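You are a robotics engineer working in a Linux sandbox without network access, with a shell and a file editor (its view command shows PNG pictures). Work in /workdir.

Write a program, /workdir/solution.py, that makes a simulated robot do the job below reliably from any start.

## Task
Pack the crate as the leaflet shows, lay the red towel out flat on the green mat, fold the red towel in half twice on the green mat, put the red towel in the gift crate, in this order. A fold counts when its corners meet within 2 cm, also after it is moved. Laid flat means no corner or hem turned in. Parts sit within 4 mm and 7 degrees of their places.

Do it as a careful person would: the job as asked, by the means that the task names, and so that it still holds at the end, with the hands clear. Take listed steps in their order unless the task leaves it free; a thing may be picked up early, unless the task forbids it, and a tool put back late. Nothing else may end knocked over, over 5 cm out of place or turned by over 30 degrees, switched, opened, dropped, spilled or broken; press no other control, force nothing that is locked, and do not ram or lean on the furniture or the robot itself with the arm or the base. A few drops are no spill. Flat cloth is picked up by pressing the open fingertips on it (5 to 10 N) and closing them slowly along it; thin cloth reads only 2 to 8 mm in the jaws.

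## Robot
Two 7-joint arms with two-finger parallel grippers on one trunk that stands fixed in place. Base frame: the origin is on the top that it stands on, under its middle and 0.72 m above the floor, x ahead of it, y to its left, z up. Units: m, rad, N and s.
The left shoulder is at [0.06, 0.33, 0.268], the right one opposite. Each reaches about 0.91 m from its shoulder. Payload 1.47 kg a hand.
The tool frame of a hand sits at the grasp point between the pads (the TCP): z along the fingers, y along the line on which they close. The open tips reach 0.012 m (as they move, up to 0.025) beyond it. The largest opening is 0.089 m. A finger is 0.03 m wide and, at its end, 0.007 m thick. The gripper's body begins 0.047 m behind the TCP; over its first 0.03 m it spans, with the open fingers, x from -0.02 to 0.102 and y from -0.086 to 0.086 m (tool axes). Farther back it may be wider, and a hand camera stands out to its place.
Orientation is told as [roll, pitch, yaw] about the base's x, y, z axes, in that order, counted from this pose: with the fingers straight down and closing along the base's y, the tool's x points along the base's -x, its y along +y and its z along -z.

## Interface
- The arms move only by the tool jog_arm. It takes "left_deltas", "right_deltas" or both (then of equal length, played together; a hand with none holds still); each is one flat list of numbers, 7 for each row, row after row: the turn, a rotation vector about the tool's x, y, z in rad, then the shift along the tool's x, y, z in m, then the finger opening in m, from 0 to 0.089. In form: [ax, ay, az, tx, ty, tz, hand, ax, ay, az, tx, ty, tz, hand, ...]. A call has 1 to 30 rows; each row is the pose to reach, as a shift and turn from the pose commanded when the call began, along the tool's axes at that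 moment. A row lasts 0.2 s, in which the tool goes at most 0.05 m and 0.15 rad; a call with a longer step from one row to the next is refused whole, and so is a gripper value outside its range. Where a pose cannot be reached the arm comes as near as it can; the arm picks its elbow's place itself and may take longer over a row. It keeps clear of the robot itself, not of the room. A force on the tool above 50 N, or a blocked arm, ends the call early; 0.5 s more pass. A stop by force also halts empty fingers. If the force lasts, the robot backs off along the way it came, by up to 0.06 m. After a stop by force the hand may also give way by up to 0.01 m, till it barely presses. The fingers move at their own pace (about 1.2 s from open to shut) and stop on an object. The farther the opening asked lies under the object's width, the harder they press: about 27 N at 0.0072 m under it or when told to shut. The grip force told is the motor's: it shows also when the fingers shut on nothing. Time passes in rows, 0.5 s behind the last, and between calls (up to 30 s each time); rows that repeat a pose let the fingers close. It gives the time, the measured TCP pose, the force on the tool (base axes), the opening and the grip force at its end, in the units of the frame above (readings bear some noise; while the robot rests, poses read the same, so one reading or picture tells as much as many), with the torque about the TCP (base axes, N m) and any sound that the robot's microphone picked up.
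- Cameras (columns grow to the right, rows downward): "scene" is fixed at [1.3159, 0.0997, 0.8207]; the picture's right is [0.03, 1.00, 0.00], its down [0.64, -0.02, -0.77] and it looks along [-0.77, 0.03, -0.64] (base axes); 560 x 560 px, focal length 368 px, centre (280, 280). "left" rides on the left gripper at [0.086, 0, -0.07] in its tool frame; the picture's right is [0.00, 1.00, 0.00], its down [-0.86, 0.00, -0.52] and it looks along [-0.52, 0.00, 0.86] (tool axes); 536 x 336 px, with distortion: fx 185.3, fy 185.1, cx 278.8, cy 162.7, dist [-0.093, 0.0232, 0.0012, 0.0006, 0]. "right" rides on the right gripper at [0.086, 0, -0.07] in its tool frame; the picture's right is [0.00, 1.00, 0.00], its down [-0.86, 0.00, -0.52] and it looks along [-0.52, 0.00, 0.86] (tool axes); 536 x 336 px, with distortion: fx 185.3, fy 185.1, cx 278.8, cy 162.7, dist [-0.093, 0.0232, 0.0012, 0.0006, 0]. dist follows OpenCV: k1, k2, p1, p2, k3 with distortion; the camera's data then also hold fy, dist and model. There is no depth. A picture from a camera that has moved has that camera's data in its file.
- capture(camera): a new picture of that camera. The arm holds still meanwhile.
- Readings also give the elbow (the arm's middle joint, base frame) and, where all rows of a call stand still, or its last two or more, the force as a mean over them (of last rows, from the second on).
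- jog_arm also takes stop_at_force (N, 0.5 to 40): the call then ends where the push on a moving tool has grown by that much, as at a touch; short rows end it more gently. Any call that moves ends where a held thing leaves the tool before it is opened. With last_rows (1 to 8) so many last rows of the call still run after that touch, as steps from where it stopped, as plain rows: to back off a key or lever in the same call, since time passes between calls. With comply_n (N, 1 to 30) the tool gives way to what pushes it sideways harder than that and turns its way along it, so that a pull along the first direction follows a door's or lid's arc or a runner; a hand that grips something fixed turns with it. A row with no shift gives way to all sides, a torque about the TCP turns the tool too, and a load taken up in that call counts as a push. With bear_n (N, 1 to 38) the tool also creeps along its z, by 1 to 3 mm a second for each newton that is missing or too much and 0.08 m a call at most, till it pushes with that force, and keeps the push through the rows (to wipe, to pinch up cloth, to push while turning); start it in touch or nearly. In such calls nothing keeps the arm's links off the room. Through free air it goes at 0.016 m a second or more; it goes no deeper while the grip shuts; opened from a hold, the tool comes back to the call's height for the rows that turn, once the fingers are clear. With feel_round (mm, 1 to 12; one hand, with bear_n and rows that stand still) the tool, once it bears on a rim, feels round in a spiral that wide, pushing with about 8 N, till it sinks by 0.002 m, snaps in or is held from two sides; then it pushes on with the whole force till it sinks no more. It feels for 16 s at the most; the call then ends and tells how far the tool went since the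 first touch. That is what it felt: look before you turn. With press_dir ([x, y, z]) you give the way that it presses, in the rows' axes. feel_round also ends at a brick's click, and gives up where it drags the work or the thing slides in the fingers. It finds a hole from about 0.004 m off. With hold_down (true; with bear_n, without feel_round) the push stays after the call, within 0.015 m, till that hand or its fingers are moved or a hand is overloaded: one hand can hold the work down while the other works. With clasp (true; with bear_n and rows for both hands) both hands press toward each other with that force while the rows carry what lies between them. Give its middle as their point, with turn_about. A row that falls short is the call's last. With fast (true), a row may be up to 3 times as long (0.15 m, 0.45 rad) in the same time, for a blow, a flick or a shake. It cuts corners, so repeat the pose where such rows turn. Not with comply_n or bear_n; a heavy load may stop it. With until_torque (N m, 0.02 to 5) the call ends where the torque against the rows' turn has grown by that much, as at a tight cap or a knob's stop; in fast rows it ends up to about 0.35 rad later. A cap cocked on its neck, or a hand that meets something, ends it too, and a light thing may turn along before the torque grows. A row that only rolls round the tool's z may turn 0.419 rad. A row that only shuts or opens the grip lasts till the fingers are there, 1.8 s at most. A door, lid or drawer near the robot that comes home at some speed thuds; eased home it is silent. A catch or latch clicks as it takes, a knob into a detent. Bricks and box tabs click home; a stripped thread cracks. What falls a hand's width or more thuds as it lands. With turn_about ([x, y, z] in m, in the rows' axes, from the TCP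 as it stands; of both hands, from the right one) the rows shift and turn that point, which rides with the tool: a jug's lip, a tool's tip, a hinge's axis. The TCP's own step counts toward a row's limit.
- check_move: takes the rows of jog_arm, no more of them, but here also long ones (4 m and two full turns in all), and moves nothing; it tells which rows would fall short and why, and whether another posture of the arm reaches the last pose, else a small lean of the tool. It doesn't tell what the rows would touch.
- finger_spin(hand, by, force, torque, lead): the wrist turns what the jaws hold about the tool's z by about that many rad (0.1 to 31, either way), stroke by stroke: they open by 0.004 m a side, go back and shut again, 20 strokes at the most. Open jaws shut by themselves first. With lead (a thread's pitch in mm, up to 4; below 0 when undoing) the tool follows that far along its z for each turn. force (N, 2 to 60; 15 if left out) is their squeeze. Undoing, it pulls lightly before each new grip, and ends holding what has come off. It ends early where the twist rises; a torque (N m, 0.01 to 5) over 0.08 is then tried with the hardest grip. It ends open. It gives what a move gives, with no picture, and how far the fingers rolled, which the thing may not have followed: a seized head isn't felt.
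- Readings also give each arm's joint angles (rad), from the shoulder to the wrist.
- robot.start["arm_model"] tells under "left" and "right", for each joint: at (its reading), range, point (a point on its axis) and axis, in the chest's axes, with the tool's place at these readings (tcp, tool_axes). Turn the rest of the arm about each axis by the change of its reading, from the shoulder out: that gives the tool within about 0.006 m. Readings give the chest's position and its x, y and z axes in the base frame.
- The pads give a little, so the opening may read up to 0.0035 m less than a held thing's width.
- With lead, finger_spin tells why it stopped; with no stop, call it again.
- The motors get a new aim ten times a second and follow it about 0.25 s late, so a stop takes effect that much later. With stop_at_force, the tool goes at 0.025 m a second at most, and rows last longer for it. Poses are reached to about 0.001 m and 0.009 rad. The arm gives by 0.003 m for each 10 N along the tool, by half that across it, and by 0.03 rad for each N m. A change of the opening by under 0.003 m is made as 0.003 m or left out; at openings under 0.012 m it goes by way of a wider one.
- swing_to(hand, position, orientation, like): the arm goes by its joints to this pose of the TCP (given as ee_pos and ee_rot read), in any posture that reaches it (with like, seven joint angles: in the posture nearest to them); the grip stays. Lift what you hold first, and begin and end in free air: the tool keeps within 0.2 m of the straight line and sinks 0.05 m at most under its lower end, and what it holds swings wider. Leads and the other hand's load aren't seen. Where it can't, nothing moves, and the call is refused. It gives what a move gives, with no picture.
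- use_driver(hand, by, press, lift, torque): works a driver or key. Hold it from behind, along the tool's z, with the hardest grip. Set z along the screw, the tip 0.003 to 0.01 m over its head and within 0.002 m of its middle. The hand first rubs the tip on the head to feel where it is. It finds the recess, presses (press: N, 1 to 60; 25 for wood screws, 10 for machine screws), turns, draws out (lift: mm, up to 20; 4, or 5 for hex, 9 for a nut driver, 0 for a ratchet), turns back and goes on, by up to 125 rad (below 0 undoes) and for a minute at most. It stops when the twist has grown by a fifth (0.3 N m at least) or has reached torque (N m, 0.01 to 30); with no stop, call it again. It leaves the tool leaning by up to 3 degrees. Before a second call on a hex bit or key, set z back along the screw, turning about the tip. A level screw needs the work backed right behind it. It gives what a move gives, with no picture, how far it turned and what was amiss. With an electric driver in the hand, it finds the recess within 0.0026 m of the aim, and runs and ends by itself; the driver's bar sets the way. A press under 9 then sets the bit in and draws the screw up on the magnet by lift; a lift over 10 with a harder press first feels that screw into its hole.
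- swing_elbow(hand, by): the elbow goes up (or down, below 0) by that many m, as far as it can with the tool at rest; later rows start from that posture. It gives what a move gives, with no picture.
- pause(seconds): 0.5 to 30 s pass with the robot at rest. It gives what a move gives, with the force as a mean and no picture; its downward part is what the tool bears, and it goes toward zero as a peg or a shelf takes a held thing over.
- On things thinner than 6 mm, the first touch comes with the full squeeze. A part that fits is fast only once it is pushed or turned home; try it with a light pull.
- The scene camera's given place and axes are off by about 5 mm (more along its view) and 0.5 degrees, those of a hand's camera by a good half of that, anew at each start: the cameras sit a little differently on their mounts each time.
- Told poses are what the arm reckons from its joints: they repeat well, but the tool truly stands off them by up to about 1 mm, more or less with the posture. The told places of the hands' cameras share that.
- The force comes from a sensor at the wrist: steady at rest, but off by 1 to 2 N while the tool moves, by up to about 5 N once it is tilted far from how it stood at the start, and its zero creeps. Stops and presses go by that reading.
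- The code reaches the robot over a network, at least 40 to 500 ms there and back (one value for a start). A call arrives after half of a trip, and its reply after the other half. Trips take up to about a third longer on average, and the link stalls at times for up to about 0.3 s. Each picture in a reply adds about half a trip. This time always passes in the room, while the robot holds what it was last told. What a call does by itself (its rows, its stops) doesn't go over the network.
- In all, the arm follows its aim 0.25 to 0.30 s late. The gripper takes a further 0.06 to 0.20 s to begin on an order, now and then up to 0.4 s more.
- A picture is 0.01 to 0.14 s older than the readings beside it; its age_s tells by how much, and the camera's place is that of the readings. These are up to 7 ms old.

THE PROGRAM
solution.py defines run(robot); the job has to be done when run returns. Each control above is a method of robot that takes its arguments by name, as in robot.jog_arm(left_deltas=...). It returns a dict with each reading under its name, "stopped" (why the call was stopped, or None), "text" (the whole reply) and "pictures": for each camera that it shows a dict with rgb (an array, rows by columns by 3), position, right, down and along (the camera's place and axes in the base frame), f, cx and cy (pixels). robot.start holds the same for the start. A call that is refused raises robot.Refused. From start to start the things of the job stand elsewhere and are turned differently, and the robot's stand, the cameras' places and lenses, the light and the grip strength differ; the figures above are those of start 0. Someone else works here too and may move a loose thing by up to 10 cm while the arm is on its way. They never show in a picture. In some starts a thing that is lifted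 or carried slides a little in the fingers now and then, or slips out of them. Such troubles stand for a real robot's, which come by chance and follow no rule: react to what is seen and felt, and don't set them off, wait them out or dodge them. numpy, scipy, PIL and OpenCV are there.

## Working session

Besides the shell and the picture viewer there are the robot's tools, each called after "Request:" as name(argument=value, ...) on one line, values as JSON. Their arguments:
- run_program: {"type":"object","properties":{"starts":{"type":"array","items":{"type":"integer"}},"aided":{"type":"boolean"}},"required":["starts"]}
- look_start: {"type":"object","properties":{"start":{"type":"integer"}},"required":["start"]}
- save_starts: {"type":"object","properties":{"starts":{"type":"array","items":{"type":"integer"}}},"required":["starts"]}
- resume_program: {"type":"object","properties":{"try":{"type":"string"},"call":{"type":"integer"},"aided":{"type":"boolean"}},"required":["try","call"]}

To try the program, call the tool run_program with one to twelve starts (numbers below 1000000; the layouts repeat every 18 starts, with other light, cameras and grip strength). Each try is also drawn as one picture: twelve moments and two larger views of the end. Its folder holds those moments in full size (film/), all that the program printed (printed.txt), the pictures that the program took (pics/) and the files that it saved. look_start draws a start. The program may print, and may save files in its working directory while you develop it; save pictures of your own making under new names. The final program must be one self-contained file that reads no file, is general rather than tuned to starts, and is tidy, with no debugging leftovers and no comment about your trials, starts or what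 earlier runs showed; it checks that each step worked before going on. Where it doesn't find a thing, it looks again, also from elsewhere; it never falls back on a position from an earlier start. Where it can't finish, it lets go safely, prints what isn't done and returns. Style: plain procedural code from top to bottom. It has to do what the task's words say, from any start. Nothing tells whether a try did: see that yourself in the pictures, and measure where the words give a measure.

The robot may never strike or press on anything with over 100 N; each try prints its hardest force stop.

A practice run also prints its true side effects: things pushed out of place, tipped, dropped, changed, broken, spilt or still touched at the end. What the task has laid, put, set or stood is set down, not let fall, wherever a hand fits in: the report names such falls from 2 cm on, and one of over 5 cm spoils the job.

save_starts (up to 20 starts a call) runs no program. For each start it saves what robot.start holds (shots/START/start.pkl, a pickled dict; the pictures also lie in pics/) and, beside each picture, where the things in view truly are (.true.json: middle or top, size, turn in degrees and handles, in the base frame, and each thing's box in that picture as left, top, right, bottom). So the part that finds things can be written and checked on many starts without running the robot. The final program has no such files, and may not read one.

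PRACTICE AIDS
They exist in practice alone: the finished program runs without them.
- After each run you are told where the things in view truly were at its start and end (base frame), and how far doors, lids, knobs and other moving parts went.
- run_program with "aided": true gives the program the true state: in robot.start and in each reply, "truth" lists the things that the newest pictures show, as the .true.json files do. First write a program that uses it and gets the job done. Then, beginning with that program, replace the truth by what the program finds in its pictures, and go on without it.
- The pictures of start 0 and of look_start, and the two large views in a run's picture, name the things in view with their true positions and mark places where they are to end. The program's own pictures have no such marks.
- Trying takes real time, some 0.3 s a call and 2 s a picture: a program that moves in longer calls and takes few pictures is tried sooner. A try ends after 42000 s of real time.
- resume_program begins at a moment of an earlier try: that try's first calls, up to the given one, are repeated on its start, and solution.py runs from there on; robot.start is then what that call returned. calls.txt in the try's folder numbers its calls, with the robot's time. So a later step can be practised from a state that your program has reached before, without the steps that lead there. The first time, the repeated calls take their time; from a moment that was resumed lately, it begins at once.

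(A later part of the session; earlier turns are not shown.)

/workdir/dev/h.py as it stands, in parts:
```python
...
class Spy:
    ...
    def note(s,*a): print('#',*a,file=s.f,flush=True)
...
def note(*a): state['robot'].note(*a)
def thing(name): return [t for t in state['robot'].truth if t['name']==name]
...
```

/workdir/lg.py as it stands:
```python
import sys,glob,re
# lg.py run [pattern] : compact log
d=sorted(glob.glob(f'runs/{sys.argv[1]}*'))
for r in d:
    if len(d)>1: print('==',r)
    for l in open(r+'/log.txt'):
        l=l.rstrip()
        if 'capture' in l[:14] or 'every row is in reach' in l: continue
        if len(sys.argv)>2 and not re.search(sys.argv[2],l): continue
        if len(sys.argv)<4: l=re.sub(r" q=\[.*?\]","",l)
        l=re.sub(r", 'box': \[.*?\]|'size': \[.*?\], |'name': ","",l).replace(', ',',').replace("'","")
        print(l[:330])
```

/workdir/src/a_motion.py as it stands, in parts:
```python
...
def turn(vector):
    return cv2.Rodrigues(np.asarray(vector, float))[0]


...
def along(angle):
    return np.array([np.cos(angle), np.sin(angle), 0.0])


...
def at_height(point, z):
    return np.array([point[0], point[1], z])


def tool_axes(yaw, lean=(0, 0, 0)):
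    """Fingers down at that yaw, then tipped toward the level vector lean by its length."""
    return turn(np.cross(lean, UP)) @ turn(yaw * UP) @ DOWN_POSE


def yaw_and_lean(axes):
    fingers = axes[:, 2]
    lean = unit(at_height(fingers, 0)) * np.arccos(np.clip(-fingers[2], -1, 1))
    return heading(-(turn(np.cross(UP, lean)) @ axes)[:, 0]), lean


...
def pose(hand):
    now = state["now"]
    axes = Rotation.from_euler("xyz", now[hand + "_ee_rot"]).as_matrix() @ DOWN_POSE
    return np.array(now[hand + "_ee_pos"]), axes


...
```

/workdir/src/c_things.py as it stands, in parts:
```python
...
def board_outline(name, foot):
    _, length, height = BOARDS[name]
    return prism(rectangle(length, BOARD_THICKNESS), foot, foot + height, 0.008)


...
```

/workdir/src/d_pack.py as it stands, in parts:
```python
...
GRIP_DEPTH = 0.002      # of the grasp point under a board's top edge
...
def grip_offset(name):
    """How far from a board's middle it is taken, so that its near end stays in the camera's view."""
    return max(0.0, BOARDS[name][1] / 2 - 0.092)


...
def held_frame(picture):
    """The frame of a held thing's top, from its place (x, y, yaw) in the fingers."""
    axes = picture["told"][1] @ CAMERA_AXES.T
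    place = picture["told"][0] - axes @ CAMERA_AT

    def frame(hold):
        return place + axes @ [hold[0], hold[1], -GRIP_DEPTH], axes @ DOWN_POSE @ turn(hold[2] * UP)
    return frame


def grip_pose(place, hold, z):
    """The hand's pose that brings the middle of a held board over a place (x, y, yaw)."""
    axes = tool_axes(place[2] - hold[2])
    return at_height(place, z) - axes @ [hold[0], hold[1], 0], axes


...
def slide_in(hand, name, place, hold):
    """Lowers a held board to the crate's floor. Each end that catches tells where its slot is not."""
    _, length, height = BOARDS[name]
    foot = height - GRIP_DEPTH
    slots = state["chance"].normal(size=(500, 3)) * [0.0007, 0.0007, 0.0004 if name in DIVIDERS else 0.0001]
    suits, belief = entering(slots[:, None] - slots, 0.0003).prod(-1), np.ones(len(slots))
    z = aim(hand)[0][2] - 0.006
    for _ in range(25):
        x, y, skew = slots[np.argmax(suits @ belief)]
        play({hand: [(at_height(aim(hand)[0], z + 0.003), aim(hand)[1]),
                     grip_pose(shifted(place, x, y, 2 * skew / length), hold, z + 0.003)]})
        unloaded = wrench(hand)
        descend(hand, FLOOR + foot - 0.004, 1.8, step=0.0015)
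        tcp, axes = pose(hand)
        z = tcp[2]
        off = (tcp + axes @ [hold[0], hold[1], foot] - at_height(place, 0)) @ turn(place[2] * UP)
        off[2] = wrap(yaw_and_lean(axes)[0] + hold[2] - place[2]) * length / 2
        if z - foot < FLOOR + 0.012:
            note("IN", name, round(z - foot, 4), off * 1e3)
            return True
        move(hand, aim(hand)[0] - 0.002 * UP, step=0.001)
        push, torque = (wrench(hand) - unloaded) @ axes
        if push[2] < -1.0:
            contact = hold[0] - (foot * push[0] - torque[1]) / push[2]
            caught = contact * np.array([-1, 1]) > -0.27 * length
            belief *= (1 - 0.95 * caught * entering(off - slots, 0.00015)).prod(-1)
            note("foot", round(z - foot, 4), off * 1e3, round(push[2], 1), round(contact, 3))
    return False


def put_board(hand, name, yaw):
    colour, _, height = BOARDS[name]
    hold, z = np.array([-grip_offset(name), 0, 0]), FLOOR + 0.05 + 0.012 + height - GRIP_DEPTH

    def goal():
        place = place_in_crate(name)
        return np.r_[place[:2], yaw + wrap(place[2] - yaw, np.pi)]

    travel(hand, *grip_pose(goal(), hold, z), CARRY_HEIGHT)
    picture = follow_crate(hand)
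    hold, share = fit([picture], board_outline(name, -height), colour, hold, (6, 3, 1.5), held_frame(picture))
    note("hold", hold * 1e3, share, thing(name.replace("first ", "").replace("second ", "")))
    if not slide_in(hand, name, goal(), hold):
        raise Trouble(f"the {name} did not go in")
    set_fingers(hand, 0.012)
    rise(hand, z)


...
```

View /workdir/viz/a.png

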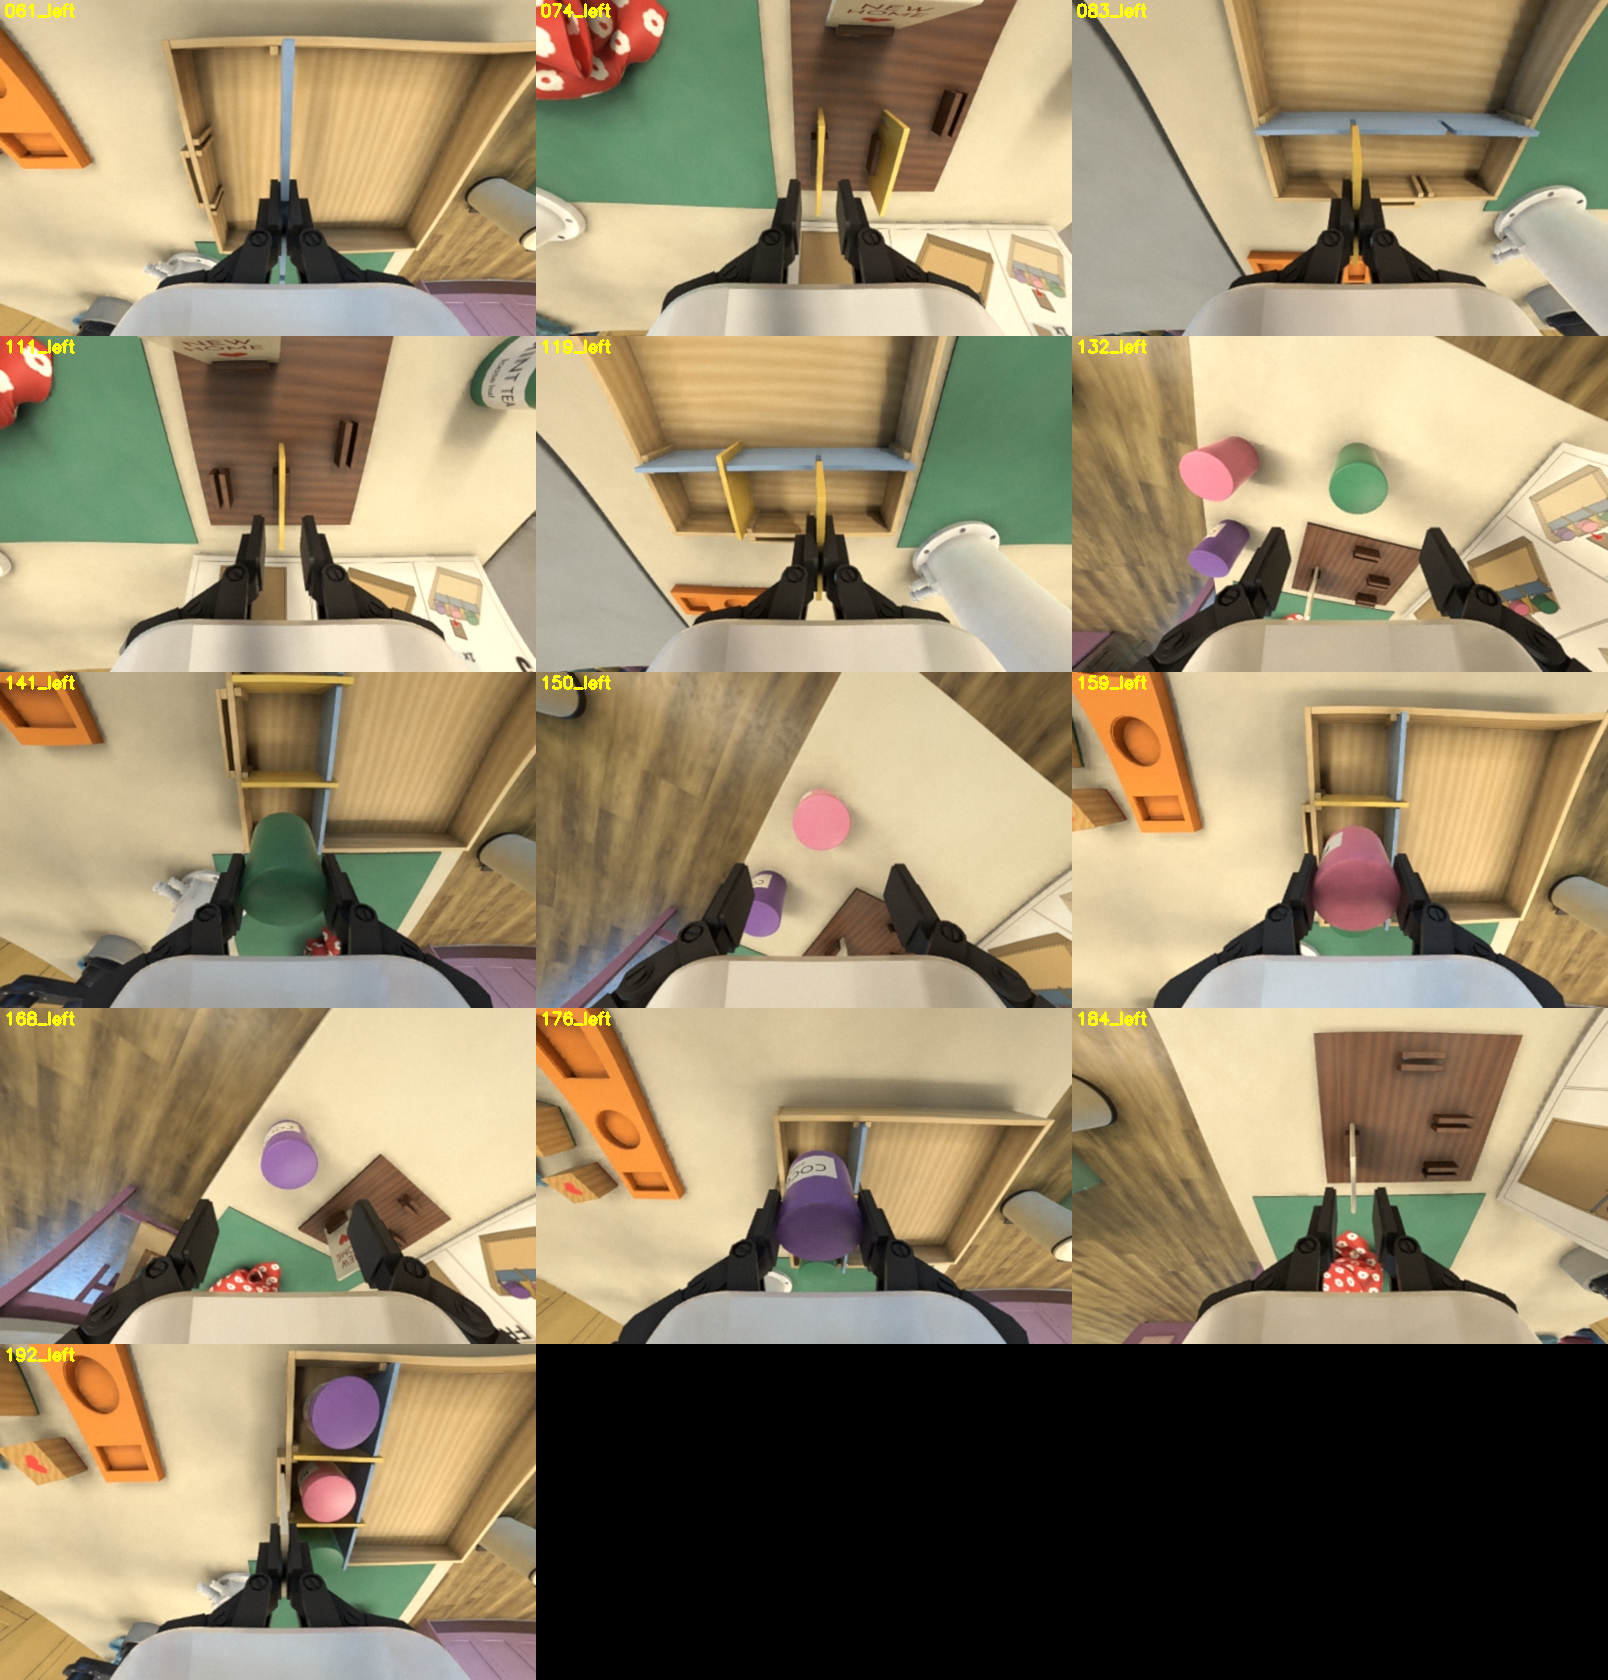

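```bash
cd /workdir && python - <<'E'
s=open('src/d_pack.py').read()
s=s.replace('''    """The frame of a held thing's top, from its place (x, y, yaw) in the fingers."""''','''    """The frame of a held board's top, from the place of its middle along the tool's x."""''')
s=s.replace("return place + axes @ [hold[0], hold[1], -GRIP_DEPTH], axes @ DOWN_POSE @ turn(hold[2] * UP)","return place + axes @ [hold[0], 0, -GRIP_DEPTH], axes @ DOWN_POSE")
s=s.replace('''    axes = tool_axes(place[2] - hold[2])
    return at_height(place, z) - axes @ [hold[0], hold[1], 0], axes''','''    return at_height(place, z) + hold * along(place[2]), tool_axes(place[2])''')
s=s.replace("axes @ [hold[0], hold[1], foot]","axes @ [hold, 0, foot]").replace("yaw_and_lean(axes)[0] + hold[2] - place[2]","yaw_and_lean(axes)[0] - place[2]").replace("contact = hold[0] -","contact = hold -")
s=s.replace("hold, z = np.array([-grip_offset(name), 0, 0]),","hold, z = -grip_offset(name),")
s=s.replace('''    hold, share = fit([picture], board_outline(name, -height), colour, hold, (6, 3, 1.5), held_frame(picture))
    note("hold", hold * 1e3, share, thing(name.replace("first ", "").replace("second ", "")))
''','''    (seen,), share = fit([picture], board_outline(name, -height), colour, [hold], (6, 3, 1.5), held_frame(picture))
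    note("hold", round(seen * 1e3, 2), round(share, 2), [(t["centre"], t["tilt"], t["foot_top_z"]) for t in thing(name.replace("first ", "").replace("second ", ""))], pose(hand)[0])
    hold = seen if name in DIVIDERS else hold
''')
open('src/d_pack.py','w').write(s)
E
```

```text
(no output)
```

Request:
run_program(starts=[1,2,3,4,5,6], aided=true)

```text
start 1: the program crashed; ended at 333 s after 160 calls; force stops 0; side effects: gc short0 is still touched; picture: runs/025_start1/film.png
truly, at the start (base frame, m): long divider middle [0.544, 0.057, 0.031], turned -135.0 degrees; short divider middle [0.47, 0.067, 0.031], turned -135.0 degrees; short divider middle [0.428, 0.11, 0.031], turned -135.0 degrees; greeting board middle [0.527, 0.166, 0.049], turned 135.0 degrees; tea tin middle [0.587, 0.246, 0.035], turned -74.0 degrees; candle tin middle [0.721, 0.116, 0.031], turned 111.0 degrees; cocoa tin middle [0.589, -0.099, 0.033], turned 148.0 degrees; red towel middle [0.315, 0.428, 0.024], its own corners [[0.346, 0.415, 0.004], [0.229, 0.489, 0.004], [0.356, 0.358, 0.047], [0.421, 0.341, 0.004]], 22% lying open; green mat top [0.29, 0.368, 0.003], turned 135.0 degrees; gift crate top [0.064, 0.686, 0.005], turned 135.0 degrees; gift crate leaflet middle [0.364, -0.171, 0.133], turned 135.0 degrees
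truly, at the end (base frame, m): long divider middle [-0.006, 0.619, 0.03], turned -45.0 degrees; short divider middle [-0.003, 0.568, 0.054], turned 46.0 degrees; short divider middle [-0.058, 0.622, 0.03], turned -135.0 degrees; greeting board middle [0.527, 0.166, 0.049], turned 135.0 degrees; tea tin middle [0.587, 0.246, 0.035], turned -74.0 degrees; candle tin middle [0.721, 0.116, 0.031], turned 111.0 degrees; cocoa tin middle [0.589, -0.099, 0.033], turned 148.0 degrees; red towel middle [0.315, 0.428, 0.024], its own corners [[0.346, 0.415, 0.004], [0.229, 0.489, 0.004], [0.356, 0.358, 0.047], [0.421, 0.341, 0.004]], 22% lying open; green mat top [0.29, 0.368, 0.003], turned 135.0 degrees; gift crate top [0.062, 0.687, 0.005], turned 135.0 degrees; gift crate middle [0.03, 0.655, 0.021], turned 135.0 degrees; gift crate leaflet middle [0.364, -0.171, 0.133], turned 135.0 degrees; round stamp middle [-0.403, 0.488, 0.016], turned -45.0 degrees
Traceback (most recent call last):
  File "solution.py", line 14, in run
    a,b=board_yaws(h,name); take_board(h,name,a); del state['places'][name]; put_board(h,name,b)
                                                                             ~~~~~~~~~^^^^^^^^^^
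  File "src", line 759, in put_board
dev.h.Trouble: the second short divider did not go in

start 2: the program crashed; ended at 403 s after 215 calls; force stops 0; side effects: gc sign is still touched; picture: runs/025_start2/film.png
truly, at the start (base frame, m): long divider middle [0.544, 0.056, 0.031], turned -135.0 degrees; short divider middle [0.47, 0.067, 0.031], turned -135.0 degrees; short divider middle [0.428, 0.11, 0.031], turned -135.0 degrees; greeting board middle [0.527, 0.166, 0.049], turned 135.0 degrees; tea tin middle [0.655, 0.223, 0.035], turned 138.0 degrees; candle tin middle [0.712, 0.157, 0.031], turned -137.0 degrees; cocoa tin middle [0.63, -0.013, 0.033], turned -48.0 degrees; red towel middle [0.321, 0.337, 0.024], its own corners [[0.337, 0.36, 0.01], [0.214, 0.341, 0.004], [0.396, 0.326, 0.04], [0.473, 0.302, 0.004]], 24% lying open; green mat top [0.29, 0.368, 0.003], turned 135.0 degrees; gift crate top [0.064, 0.686, 0.005], turned 135.0 degrees; gift crate leaflet middle [0.38, -0.133, 0.133], turned 132.0 degrees
truly, at the end (base frame, m): long divider middle [-0.003, 0.619, 0.03], turned -45.0 degrees; short divider middle [0.001, 0.568, 0.03], turned -135.0 degrees; short divider middle [-0.054, 0.623, 0.03], turned -135.0 degrees; greeting board middle [-0.064, 0.559, 0.066], turned -45.0 degrees; tea tin middle [0.027, 0.533, 0.04], turned -63.0 degrees; candle tin middle [-0.032, 0.59, 0.036], turned 13.0 degrees; cocoa tin middle [-0.088, 0.647, 0.038], turned 116.0 degrees; red towel middle [0.321, 0.337, 0.024], its own corners [[0.337, 0.36, 0.01], [0.214, 0.341, 0.004], [0.396, 0.326, 0.04], [0.473, 0.302, 0.004]], 24% lying open; gift crate top [0.066, 0.687, 0.005], turned 135.0 degrees; gift crate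 middle [0.034, 0.655, 0.021], turned 135.0 degrees; square stamp middle [-0.29, 0.375, 0.016], turned -33.0 degrees; oblong stamp middle [-0.346, 0.431, 0.016], turned 25.0 degrees; gift crate leaflet middle [0.38, -0.133, 0.133], turned 132.0 degrees
Traceback (most recent call last):
  File "solution.py", line 14, in run
    a,b=board_yaws(h,name); take_board(h,name,a); del state['places'][name]; put_board(h,name,b)
                                                                             ~~~~~~~~~^^^^^^^^^^
  File "src", line 759, in put_board
dev.h.Trouble: the greeting board did not go in

start 3: the program crashed; ended at 174 s after 121 calls; force stops 0; side effects: gc long is still touched; picture: runs/025_start3/film.png
truly, at the start (base frame, m): long divider middle [0.544, 0.057, 0.031], turned -135.0 degrees; short divider middle [0.47, 0.067, 0.031], turned -135.0 degrees; short divider middle [0.428, 0.11, 0.031], turned -135.0 degrees; greeting board middle [0.527, 0.166, 0.049], turned 135.0 degrees; tea tin middle [0.704, 0.18, 0.035], turned 71.0 degrees; candle tin middle [0.596, 0.281, 0.031], turned -21.0 degrees; cocoa tin middle [0.632, 0.0, 0.033], turned 160.0 degrees; red towel middle [0.345, 0.393, 0.025], its own corners [[0.368, 0.409, 0.005], [0.255, 0.412, 0.004], [0.386, 0.334, 0.051], [0.486, 0.324, 0.004]], 22% lying open; green mat top [0.29, 0.368, 0.003], turned 135.0 degrees; gift crate top [0.064, 0.686, 0.005], turned 135.0 degrees; gift crate leaflet middle [0.363, -0.118, 0.133], turned 138.0 degrees
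truly, at the end (base frame, m): long divider middle [-0.007, 0.617, 0.049], turned -45.0 degrees; short divider middle [0.47, 0.067, 0.031], turned -135.0 degrees; short divider middle [0.428, 0.11, 0.031], turned -135.0 degrees; greeting board middle [0.527, 0.166, 0.049], turned 135.0 degrees; tea tin middle [0.704, 0.18, 0.035], turned 71.0 degrees; candle tin middle [0.596, 0.281, 0.031], turned -21.0 degrees; cocoa tin middle [0.632, 0.0, 0.033], turned 160.0 degrees; red towel middle [0.345, 0.393, 0.025], its own corners [[0.368, 0.409, 0.005], [0.255, 0.412, 0.004], [0.386, 0.334, 0.051], [0.486, 0.324, 0.004]], 22% lying open; green mat top [0.29, 0.368, 0.003], turned 135.0 degrees; gift crate top [0.064, 0.684, 0.005], turned 135.0 degrees; gift crate middle [0.032, 0.653, 0.021], turned 135.0 degrees; oblong stamp middle [-0.346, 0.431, 0.016], turned 25.0 degrees; gift crate leaflet middle [0.363, -0.118, 0.133], turned 138.0 degrees; round stamp middle [-0.403, 0.488, 0.016], turned -45.0 degrees
Traceback (most recent call last):
  File "solution.py", line 14, in run
    a,b=board_yaws(h,name); take_board(h,name,a); del state['places'][name]; put_board(h,name,b)
                                                                             ~~~~~~~~~^^^^^^^^^^
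  File "src", line 759, in put_board
dev.h.Trouble: the long divider did not go in

start 4: the program crashed; ended at 203 s after 125 calls; force stops 0; side effects: gc long is still touched; picture: runs/025_start4/film.png
truly, at the start (base frame, m): long divider middle [0.544, 0.056, 0.031], turned -135.0 degrees; short divider middle [0.47, 0.067, 0.031], turned -135.0 degrees; short divider middle [0.428, 0.11, 0.031], turned -135.0 degrees; greeting board middle [0.527, 0.166, 0.049], turned 135.0 degrees; tea tin middle [0.633, 0.214, 0.035], turned 68.0 degrees; candle tin middle [0.66, 0.045, 0.031], turned -8.0 degrees; cocoa tin middle [0.594, 0.297, 0.033], turned 142.0 degrees; red towel middle [0.341, 0.31, 0.024], its own corners [[0.371, 0.285, 0.006], [0.25, 0.334, 0.004], [0.396, 0.256, 0.041], [0.481, 0.24, 0.004]], 23% lying open; green mat top [0.29, 0.368, 0.003], turned 135.0 degrees; gift crate top [0.064, 0.686, 0.005], turned 135.0 degrees; gift crate leaflet middle [0.378, -0.112, 0.133], turned 135.0 degrees
truly, at the end (base frame, m): long divider middle [0.002, 0.613, 0.049], turned -39.0 degrees; short divider middle [0.47, 0.067, 0.031], turned -135.0 degrees; short divider middle [0.428, 0.11, 0.031], turned -135.0 degrees; greeting board middle [0.527, 0.167, 0.049], turned 135.0 degrees; tea tin middle [0.633, 0.214, 0.035], turned 68.0 degrees; candle tin middle [0.66, 0.045, 0.031], turned -8.0 degrees; cocoa tin middle [0.594, 0.297, 0.033], turned 142.0 degrees; red towel middle [0.341, 0.31, 0.024], its own corners [[0.371, 0.285, 0.006], [0.25, 0.334, 0.004], [0.396, 0.256, 0.041], [0.481, 0.24, 0.004]], 23% lying open; green mat top [0.29, 0.368, 0.003], turned 135.0 degrees; gift crate top [0.069, 0.681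, 0.005], turned 136.0 degrees; gift crate middle [0.037, 0.649, 0.021], turned 136.0 degrees; gift crate leaflet middle [0.378, -0.112, 0.133], turned 135.0 degrees; round stamp middle [-0.403, 0.488, 0.016], turned -45.0 degrees
Traceback (most recent call last):
  File "solution.py", line 14, in run
    a,b=board_yaws(h,name); take_board(h,name,a); del state['places'][name]; put_board(h,name,b)
                                                                             ~~~~~~~~~^^^^^^^^^^
  File "src", line 759, in put_board
dev.h.Trouble: the long divider did not go in

start 5: the program crashed; ended at 463 s after 230 calls; force stops 0; side effects: gc sign is still touched; picture: runs/025_start5/film.png
truly, at the start (base frame, m): long divider middle [0.544, 0.056, 0.031], turned -135.0 degrees; short divider middle [0.47, 0.067, 0.031], turned -135.0 degrees; short divider middle [0.428, 0.11, 0.031], turned -135.0 degrees; greeting board middle [0.527, 0.166, 0.049], turned 135.0 degrees; tea tin middle [0.586, -0.022, 0.035], turned -142.0 degrees; candle tin middle [0.58, 0.261, 0.031], turned -117.0 degrees; cocoa tin middle [0.718, 0.091, 0.033], turned 60.0 degrees; red towel middle [0.299, 0.305, 0.024], its own corners [[0.327, 0.315, 0.004], [0.226, 0.309, 0.004], [0.358, 0.266, 0.037], [0.448, 0.267, 0.004]], 23% lying open; green mat top [0.29, 0.368, 0.003], turned 135.0 degrees; gift crate leaflet middle [0.391, -0.132, 0.133], turned 136.0 degrees
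truly, at the end (base frame, m): long divider middle [-0.003, 0.616, 0.03], turned -45.0 degrees; short divider middle [-0.001, 0.565, 0.03], turned -135.0 degrees; short divider middle [-0.055, 0.621, 0.03], turned -135.0 degrees; greeting board middle [-0.065, 0.554, 0.065], turned -46.0 degrees; tea tin middle [0.023, 0.53, 0.04], turned 19.0 degrees; candle tin middle [-0.032, 0.589, 0.036], turned 11.0 degrees; cocoa tin middle [-0.088, 0.644, 0.038], turned -145.0 degrees; red towel middle [0.299, 0.305, 0.024], its own corners [[0.327, 0.315, 0.004], [0.226, 0.309, 0.004], [0.358, 0.266, 0.037], [0.448, 0.267, 0.004]], 23% lying open; green mat top [0.29, 0.368, 0.003], turned 135.0 degrees; gift crate top [0.065, 0.684, 0.005], turned 135.0 degrees; gift crate middle [0.033, 0.653, 0.021], turned 135.0 degrees; square stamp middle [-0.29, 0.375, 0.016], turned -33.0 degrees; oblong stamp middle [-0.346, 0.431, 0.016], turned 25.0 degrees; round stamp middle [-0.403, 0.488, 0.016], turned -45.0 degrees; gift crate leaflet middle [0.391, -0.132, 0.133], turned 136.0 degrees
Traceback (most recent call last):
  File "solution.py", line 14, in run
    a,b=board_yaws(h,name); take_board(h,name,a); del state['places'][name]; put_board(h,name,b)
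                                                                             ~~~~~~~~~^^^^^^^^^^
  File "src", line 759, in put_board
dev.h.Trouble: the greeting board did not go in

start 6: the program crashed; ended at 267 s after 130 calls; force stops 0; side effects: none; picture: runs/025_start6/film.png
truly, at the start (base frame, m): long divider middle [0.544, 0.056, 0.031], turned -135.0 degrees; short divider middle [0.47, 0.067, 0.031], turned -135.0 degrees; short divider middle [0.428, 0.11, 0.031], turned -135.0 degrees; greeting board middle [0.527, 0.166, 0.049], turned 135.0 degrees; tea tin middle [0.659, 0.205, 0.035], turned 63.0 degrees; candle tin middle [0.732, 0.087, 0.031], turned -92.0 degrees; cocoa tin middle [0.581, 0.294, 0.033], turned 139.0 degrees; red towel middle [0.275, 0.424, 0.024], its own corners [[0.296, 0.447, 0.008], [0.186, 0.438, 0.004], [0.331, 0.379, 0.041], [0.411, 0.383, 0.004]], 23% lying open; green mat top [0.29, 0.368, 0.003], turned 135.0 degrees; gift crate top [0.064, 0.686, 0.005], turned 135.0 degrees; gift crate leaflet middle [0.354, -0.123, 0.133], turned 142.0 degrees; gift crate middle [0.032, 0.654, 0.021], turned 135.0 degrees
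truly, at the end (base frame, m): long divider middle [-0.002, 0.62, 0.03], turned -44.0 degrees; short divider middle [0.002, 0.568, 0.03], turned -135.0 degrees; short divider middle [-0.053, 0.622, 0.03], turned -135.0 degrees; greeting board middle [0.527, 0.166, 0.049], turned 135.0 degrees; tea tin middle [0.725, 0.147, 0.035], turned 62.0 degrees; candle tin middle [0.732, 0.087, 0.031], turned -92.0 degrees; cocoa tin middle [0.581, 0.294, 0.033], turned 139.0 degrees; red towel middle [0.275, 0.424, 0.024], its own corners [[0.296, 0.447, 0.008], [0.186, 0.438, 0.004], [0.331, 0.379, 0.041], [0.411, 0.383, 0.004]], 23% lying open; green mat top [0.29, 0.368, 0.003], turned 135.0 degrees; gift crate top [0.066, 0.689, 0.005], turned 136.0 degrees; gift crate leaflet middle [0.354, -0.123, 0.133], turned 142.0 degrees
Traceback (most recent call last):
  File "solution.py", line 15, in run
    else: put_tin(h,name,take_tin(h,name))
                         ~~~~~~~~^^^^^^^^
  File "src", line 804, in take_tin
dev.h.Trouble: the fingers met something at the candle tin
```

```bash
cd /workdir && python lg.py 025 '^# (crate|hold|IN|notch|.* tin)' | cut -c1-200
```

```text
== runs/025_start1
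# crate [0.0353 0.6577 5.4991] 0.9463414634146341 [ 3.6325  0.9398 -0.9146 -1.7091  3.4498  1.9455] 4
# notch 138.94952 271.02023
# notch 327.0412 323.7639
# crate [  35.1403  657.7418 5498.2882] 0.95
# hold -25.01 0.68 [([-0.005,0.619,0.09],0,[0.064,0.116])] [-0.0225  0.6359  0.1127]
# IN long divider 0.005 [-0.918  -0.3627 -0.012 ]
# crate [  34.4495  657.9716 5497.3383] 0.85
# hold -3.47 1.0 [([0.47,0.067,0.031],0,[0.006,0.056]),([-0.058,0.62,0.092],0,[0.067,0.117])] [-0.0559  0.6215  0.1154]
# IN first short divider 0.0055 [-0.9339  0.5282  0.1162]
# crate [  34.7063  657.7407 5497.405 ] 0.69
# hold -1.42 0.88 [([-0.003,0.566,0.093],0,[0.067,0.118]),([-0.056,0.622,0.03],0,[0.005,0.055])] [-0.0021  0.5663  0.115 ]
== runs/025_start2
# crate [0.0359 0.6574 5.4948] 0.9537712895377128 [ 2.9358 -1.1045 -3.2879  5.4248 -1.994  -0.1081] 4
# notch 207.65222 338.6219
# notch 316.7212 347.79593
# crate [  35.9715  657.0502 5493.7806] 0.95
# hold -25.25 0.5 [([-0.004,0.618,0.092],0,[0.067,0.117])] [-0.0213  0.6354  0.1156]
# IN long divider 0.0053 [-0.7265  0.2196  0.2808]
# crate [  35.8274  656.9249 5492.0862] 0.93
# hold 0.31 0.94 [([0.47,0.067,0.031],0,[0.006,0.056]),([-0.054,0.623,0.091],0,[0.065,0.116])] [-0.0549  0.6218  0.1141]
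# IN first short divider 0.0053 [-0.1246 -0.4432 -0.0487]
# crate [  36.0457  657.1913 5493.0237] 0.7
# hold -1.72 0.82 [([-0.001,0.565,0.091],0,[0.066,0.116]),([-0.055,0.623,0.03],0,[0.005,0.055])] [-0.0002  0.5659  0.1146]
# IN second short divider 0.0057 [-0.1082 -0.8252  0.2181]
# tea tin [0.656  0.2224] 0.5833333333333334 2.703671091964825 0.0 [{tea tin,centre: [0.655,0.223,0.035],yaw: 138.0,tilt: 0,foot_top_z: [0.0,0.07]}]
# crate [  36.0115  657.2151 5494.4113] 0.8
# tea tin held [ 2.4312 -2.2103] 0.6666666666666666 5.493023685276831 [{tea tin,centre: [0.026,0.534,0.109],yaw: -63.0,tilt: 0,foot_top_z: [0.074,0.145]}]
# candle tin [0.7111 0.1571] 1.0 2.88388740487148 0.0 [{candle tin,centre: [0.712,0.157,0.031],yaw: -137.0,tilt: 0,foot_top_z: [0.0,0.062]}]
# crate [  35.6932  657.5253 5493.1416] 0.79
# candle tin held [ 0.579  -0.3932] 0.9285714285714286 5.494411304345852 [{candle tin,centre: [-0.034,0.588,0.108],yaw: 13.0,tilt: 0,foot_top_z: [0.077,0.139]}]
# cocoa tin [ 0.6291 -0.013 ] 0.7916666666666666 2.612968150213409 0.0 [{cocoa tin,centre: [0.63,-0.013,0.033],yaw: -48.0,tilt: 0,foot_top_z: [0.0,0.066]}]
# crate [  35.4065  657.5738 5493.3586] 0.75
# cocoa tin held [ 0.8978 -0.2116] 0.6071428571428571 5.493141610842311 [{cocoa tin,centre: [-0.088,0.647,0.105],yaw: 116.0,tilt: 0,foot_top_z: [0.072,0.138]}]
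# crate [  37.0676  658.2682 5487.8998] 0.86
# hold -0.69 0.9 [([-0.066,0.557,0.11],0,[0.067,0.152])] [-0.0662  0.5571  0.1496]
== runs/025_start3
# crate [0.0357 0.658  5.4982] 0.9724137931034482 [ 1.2174 -3.3324  0.3574  0.0259 -0.8426 -0.2906] 4
# notch 198.11447 279.38818
# notch 359.94635 367.8335
# crate [  35.4703  657.9403 5497.6762] 0.95
# hold -25.24 0.78 [([-0.003,0.619,0.092],0,[0.067,0.117])] [-0.0201  0.6369  0.1145]
== runs/025_start4
# crate [0.0353 0.658  5.592 ] 0.9758064516129032 [  4.8379   1.2104   7.8473   0.2444  18.2476 -89.2344] 4
# notch 84.34786 259.8985
# notch 277.7287 269.8408
# crate [  36.3723  660.2391 5594.2364] 0.55
# hold -24.87 0.07 [([0.002,0.614,0.061],10,[0.016,0.106])] [-0.0201  0.6307  0.1147]
== runs/025_start5
# crate [0.035  0.6573 5.4969] 0.9855421686746988 [-1.2573 -0.0118 -1.7864  3.4875 -1.4639 -0.3291] 4
# notch 171.62283 310.4943
# notch 411.88568 412.8573
# crate [  35.2294  656.6339 5495.677 ] 0.94
# hold -24.72 0.17 [([-0.006,0.618,0.093],0,[0.067,0.118])] [-0.023   0.6349  0.1152]
# IN long divider 0.0048 [0.303  0.5653 0.1765]
# crate [  35.1319  657.2966 5495.5099] 0.93
# hold 0.5 0.83 [([0.47,0.067,0.031],0,[0.006,0.056]),([-0.055,0.622,0.091],0,[0.066,0.116])] [-0.0563  0.6207  0.1139]
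# IN first short divider 0.0049 [-0.4433 -0.4171 -0.0672]
# crate [  35.4287  656.9986 5494.9912] 0.82
# hold 1.18 0.95 [([-0.002,0.565,0.086],1,[0.06,0.112]),([-0.056,0.623,0.03],0,[0.005,0.055])] [-0.0016  0.5657  0.1148]
# IN second short divider 0.0118 [-1.2723 -0.54   -0.0445]
# tea tin [ 0.586  -0.0217] 0.7291666666666666 2.566893034647604 0.0 [{tea tin,centre: [0.586,-0.022,0.035],yaw: -142.0,tilt: 0,foot_top_z: [0.0,0.07]}]
# crate [  34.8077  656.6771 5496.0365] 0.85
# tea tin held [ 0.8709 -0.0548] 0.6923076923076923 5.49499122211063 [{tea tin,centre: [0.023,0.532,0.106],yaw: 19.0,tilt: 0,foot_top_z: [0.071,0.141]}]
# candle tin [0.5788 0.2608] 0.8913043478260869 3.288515435972045 0.0 [{candle tin,centre: [0.58,0.261,0.031],yaw: -117.0,tilt: 0,foot_top_z: [0.0,0.062]}]
# crate [  34.842   656.498  5493.5718] 0.76
# candle tin held [0.6275 0.11  ] 0.6071428571428571 5.496036473923296 [{candle tin,centre: [-0.035,0.589,0.105],yaw: 11.0,tilt: 0,foot_top_z: [0.074,0.136]}]
# cocoa tin [0.7186 0.0907] 0.8125 2.80389812007656 0.0 [{cocoa tin,centre: [0.718,0.091,0.033],yaw: 60.0,tilt: 0,foot_top_z: [0.0,0.066]}]
# crate [  34.452   657.0686 5494.3561] 0.79
# cocoa tin held [ 1.5622 -1.1548] 0.4642857142857143 5.4935718110123 [{cocoa tin,centre: [-0.088,0.645,0.104],yaw: -146.0,tilt: 0,foot_top_z: [0.071,0.137]}]
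# crate [  34.942   656.7321 5494.6999] 0.85
# hold -0.97 0.36 [([-0.067,0.556,0.11],0,[0.067,0.152])] [-0.0669  0.5557  0.1504]
== runs/025_start6
# crate [0.0358 0.6574 5.4968] 0.969309462915601 [0.4784 0.4024 5.4542 0.8973 1.6341 0.1172] 4
# notch 143.00731 284.21753
# notch 304.9851 326.06955
# crate [  35.417   657.529  5497.1313] 0.96
# hold -25.53 0.22 [([-0.004,0.618,0.091],0,[0.066,0.116])] [-0.0214  0.636   0.1144]
# IN long divider 0.006 [ 0.748  -0.1196  0.2396]
# crate [  35.5705  657.062  5495.5047] 0.95
# hold -0.96 0.78 [([0.47,0.067,0.031],0,[0.006,0.056]),([-0.056,0.621,0.093],0,[0.068,0.119])] [-0.056   0.6214  0.116 ]
# IN first short divider 0.0046 [-0.3702 -0.1647  0.109 ]
# crate [  36.1539  657.1768 5495.9823] 0.84
# hold -1.36 0.61 [([-0.001,0.565,0.092],0,[0.067,0.117]),([-0.055,0.622,0.03],0,[0.005,0.055])] [-0.0014  0.5655  0.1147]
# IN second short divider 0.0046 [-0.4807 -1.0001 -0.176 ]
# tea tin [0.6603 0.2049] 0.625 2.9361972644000267 0.0 [{tea tin,centre: [0.659,0.205,0.035],yaw: 63.0,tilt: 0,foot_top_z: [0.0,0.07]}]
# crate [  36.6996  657.3184 5497.9813] 0.96
# tea tin held [-0.052  -0.0243] 0.04 5.4959822956992195 [{tea tin,centre: [0.725,0.147,0.035],yaw: 63.0,tilt: 0,foot_top_z: [0.0,0.07]}]
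# candle tin [0.7322 0.0881] 0.9130434782608695 2.804253161652228 0.2 [{candle tin,centre: [0.732,0.087,0.031],yaw: -92.0,tilt: 0,foot_top_z: [0.0,0.062]}]
```

```bash
cd /workdir && for s in 2 3 4; do echo == $s; grep '^# foot' runs/025_start$s/log.txt | cut -c8- | tail -25 | sed -n '1,8p;24,25p'; done
```

```text
== 2
0.0215 [-0.2071 -0.0866 -0.076 ] -4.5 0.034
0.0213 [-0.3097  0.1932  0.1201] -5.2 -0.04
0.0215 [-0.2408  0.4058  0.1481] -5.0 -0.028
0.0215 [ 0.5338  1.4722 -0.0758] -5.2 -0.017
0.0232 [-0.2983 -0.9126 -0.048 ] -1.8 0.077
0.0214 [ 0.3954  0.1183 -0.0759] -5.5 -0.016
0.0224 [ 0.7466  0.2509 -0.0759] -3.4 -0.023
0.0216 [-0.5845 -0.6808 -0.0757] -5.8 -0.038
== 3
0.0417 [-0.7657  0.5584 -0.1736] -2.5 -0.069
0.0408 [-0.1117  0.6522  0.0598] -2.0 -0.116
0.0405 [ 0.3635 -0.3832 -0.174 ] -2.2 -0.132
0.0395 [-0.0861 -0.3603 -0.1744] -2.2 -0.107
0.0391 [ 0.0532 -0.6964  1.1126] -1.9 -0.094
0.0384 [ 1.0198  0.6526 -0.1747] -3.3 -0.074
0.0374 [ 0.8066 -0.654   0.8785] -1.8 -0.1
0.0367 [-0.5132  1.0973 -0.4088] -2.1 -0.085
0.0288 [-0.6544 -2.6916  0.1766] -5.2 -0.036
== 4
0.0541 [-0.5916  0.346   0.579 ] -6.3 -0.047
0.0541 [ 0.1688 -0.492  -0.7069] -5.4 -0.043
0.0541 [ 0.5261 -0.1076  0.5795] -5.8 -0.035
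0.054 [-0.3039  0.8279 -0.474 ] -5.5 -0.027
0.0541 [-0.7804 -1.8486 -0.474 ] -4.9 -0.026
0.0539 [-0.008   1.5742  0.5801] -5.6 -0.036
0.0539 [ 0.6534 -0.31    0.5794] -4.9 -0.025
0.0542 [ 1.3994 -0.1306 -0.2396] -5.4 -0.034
0.0544 [-1.7572  0.6913 -0.2404] -4.8 -0.027
0.0542 [ 0.2839 -2.98    0.813 ] -5.9 -0.032
```

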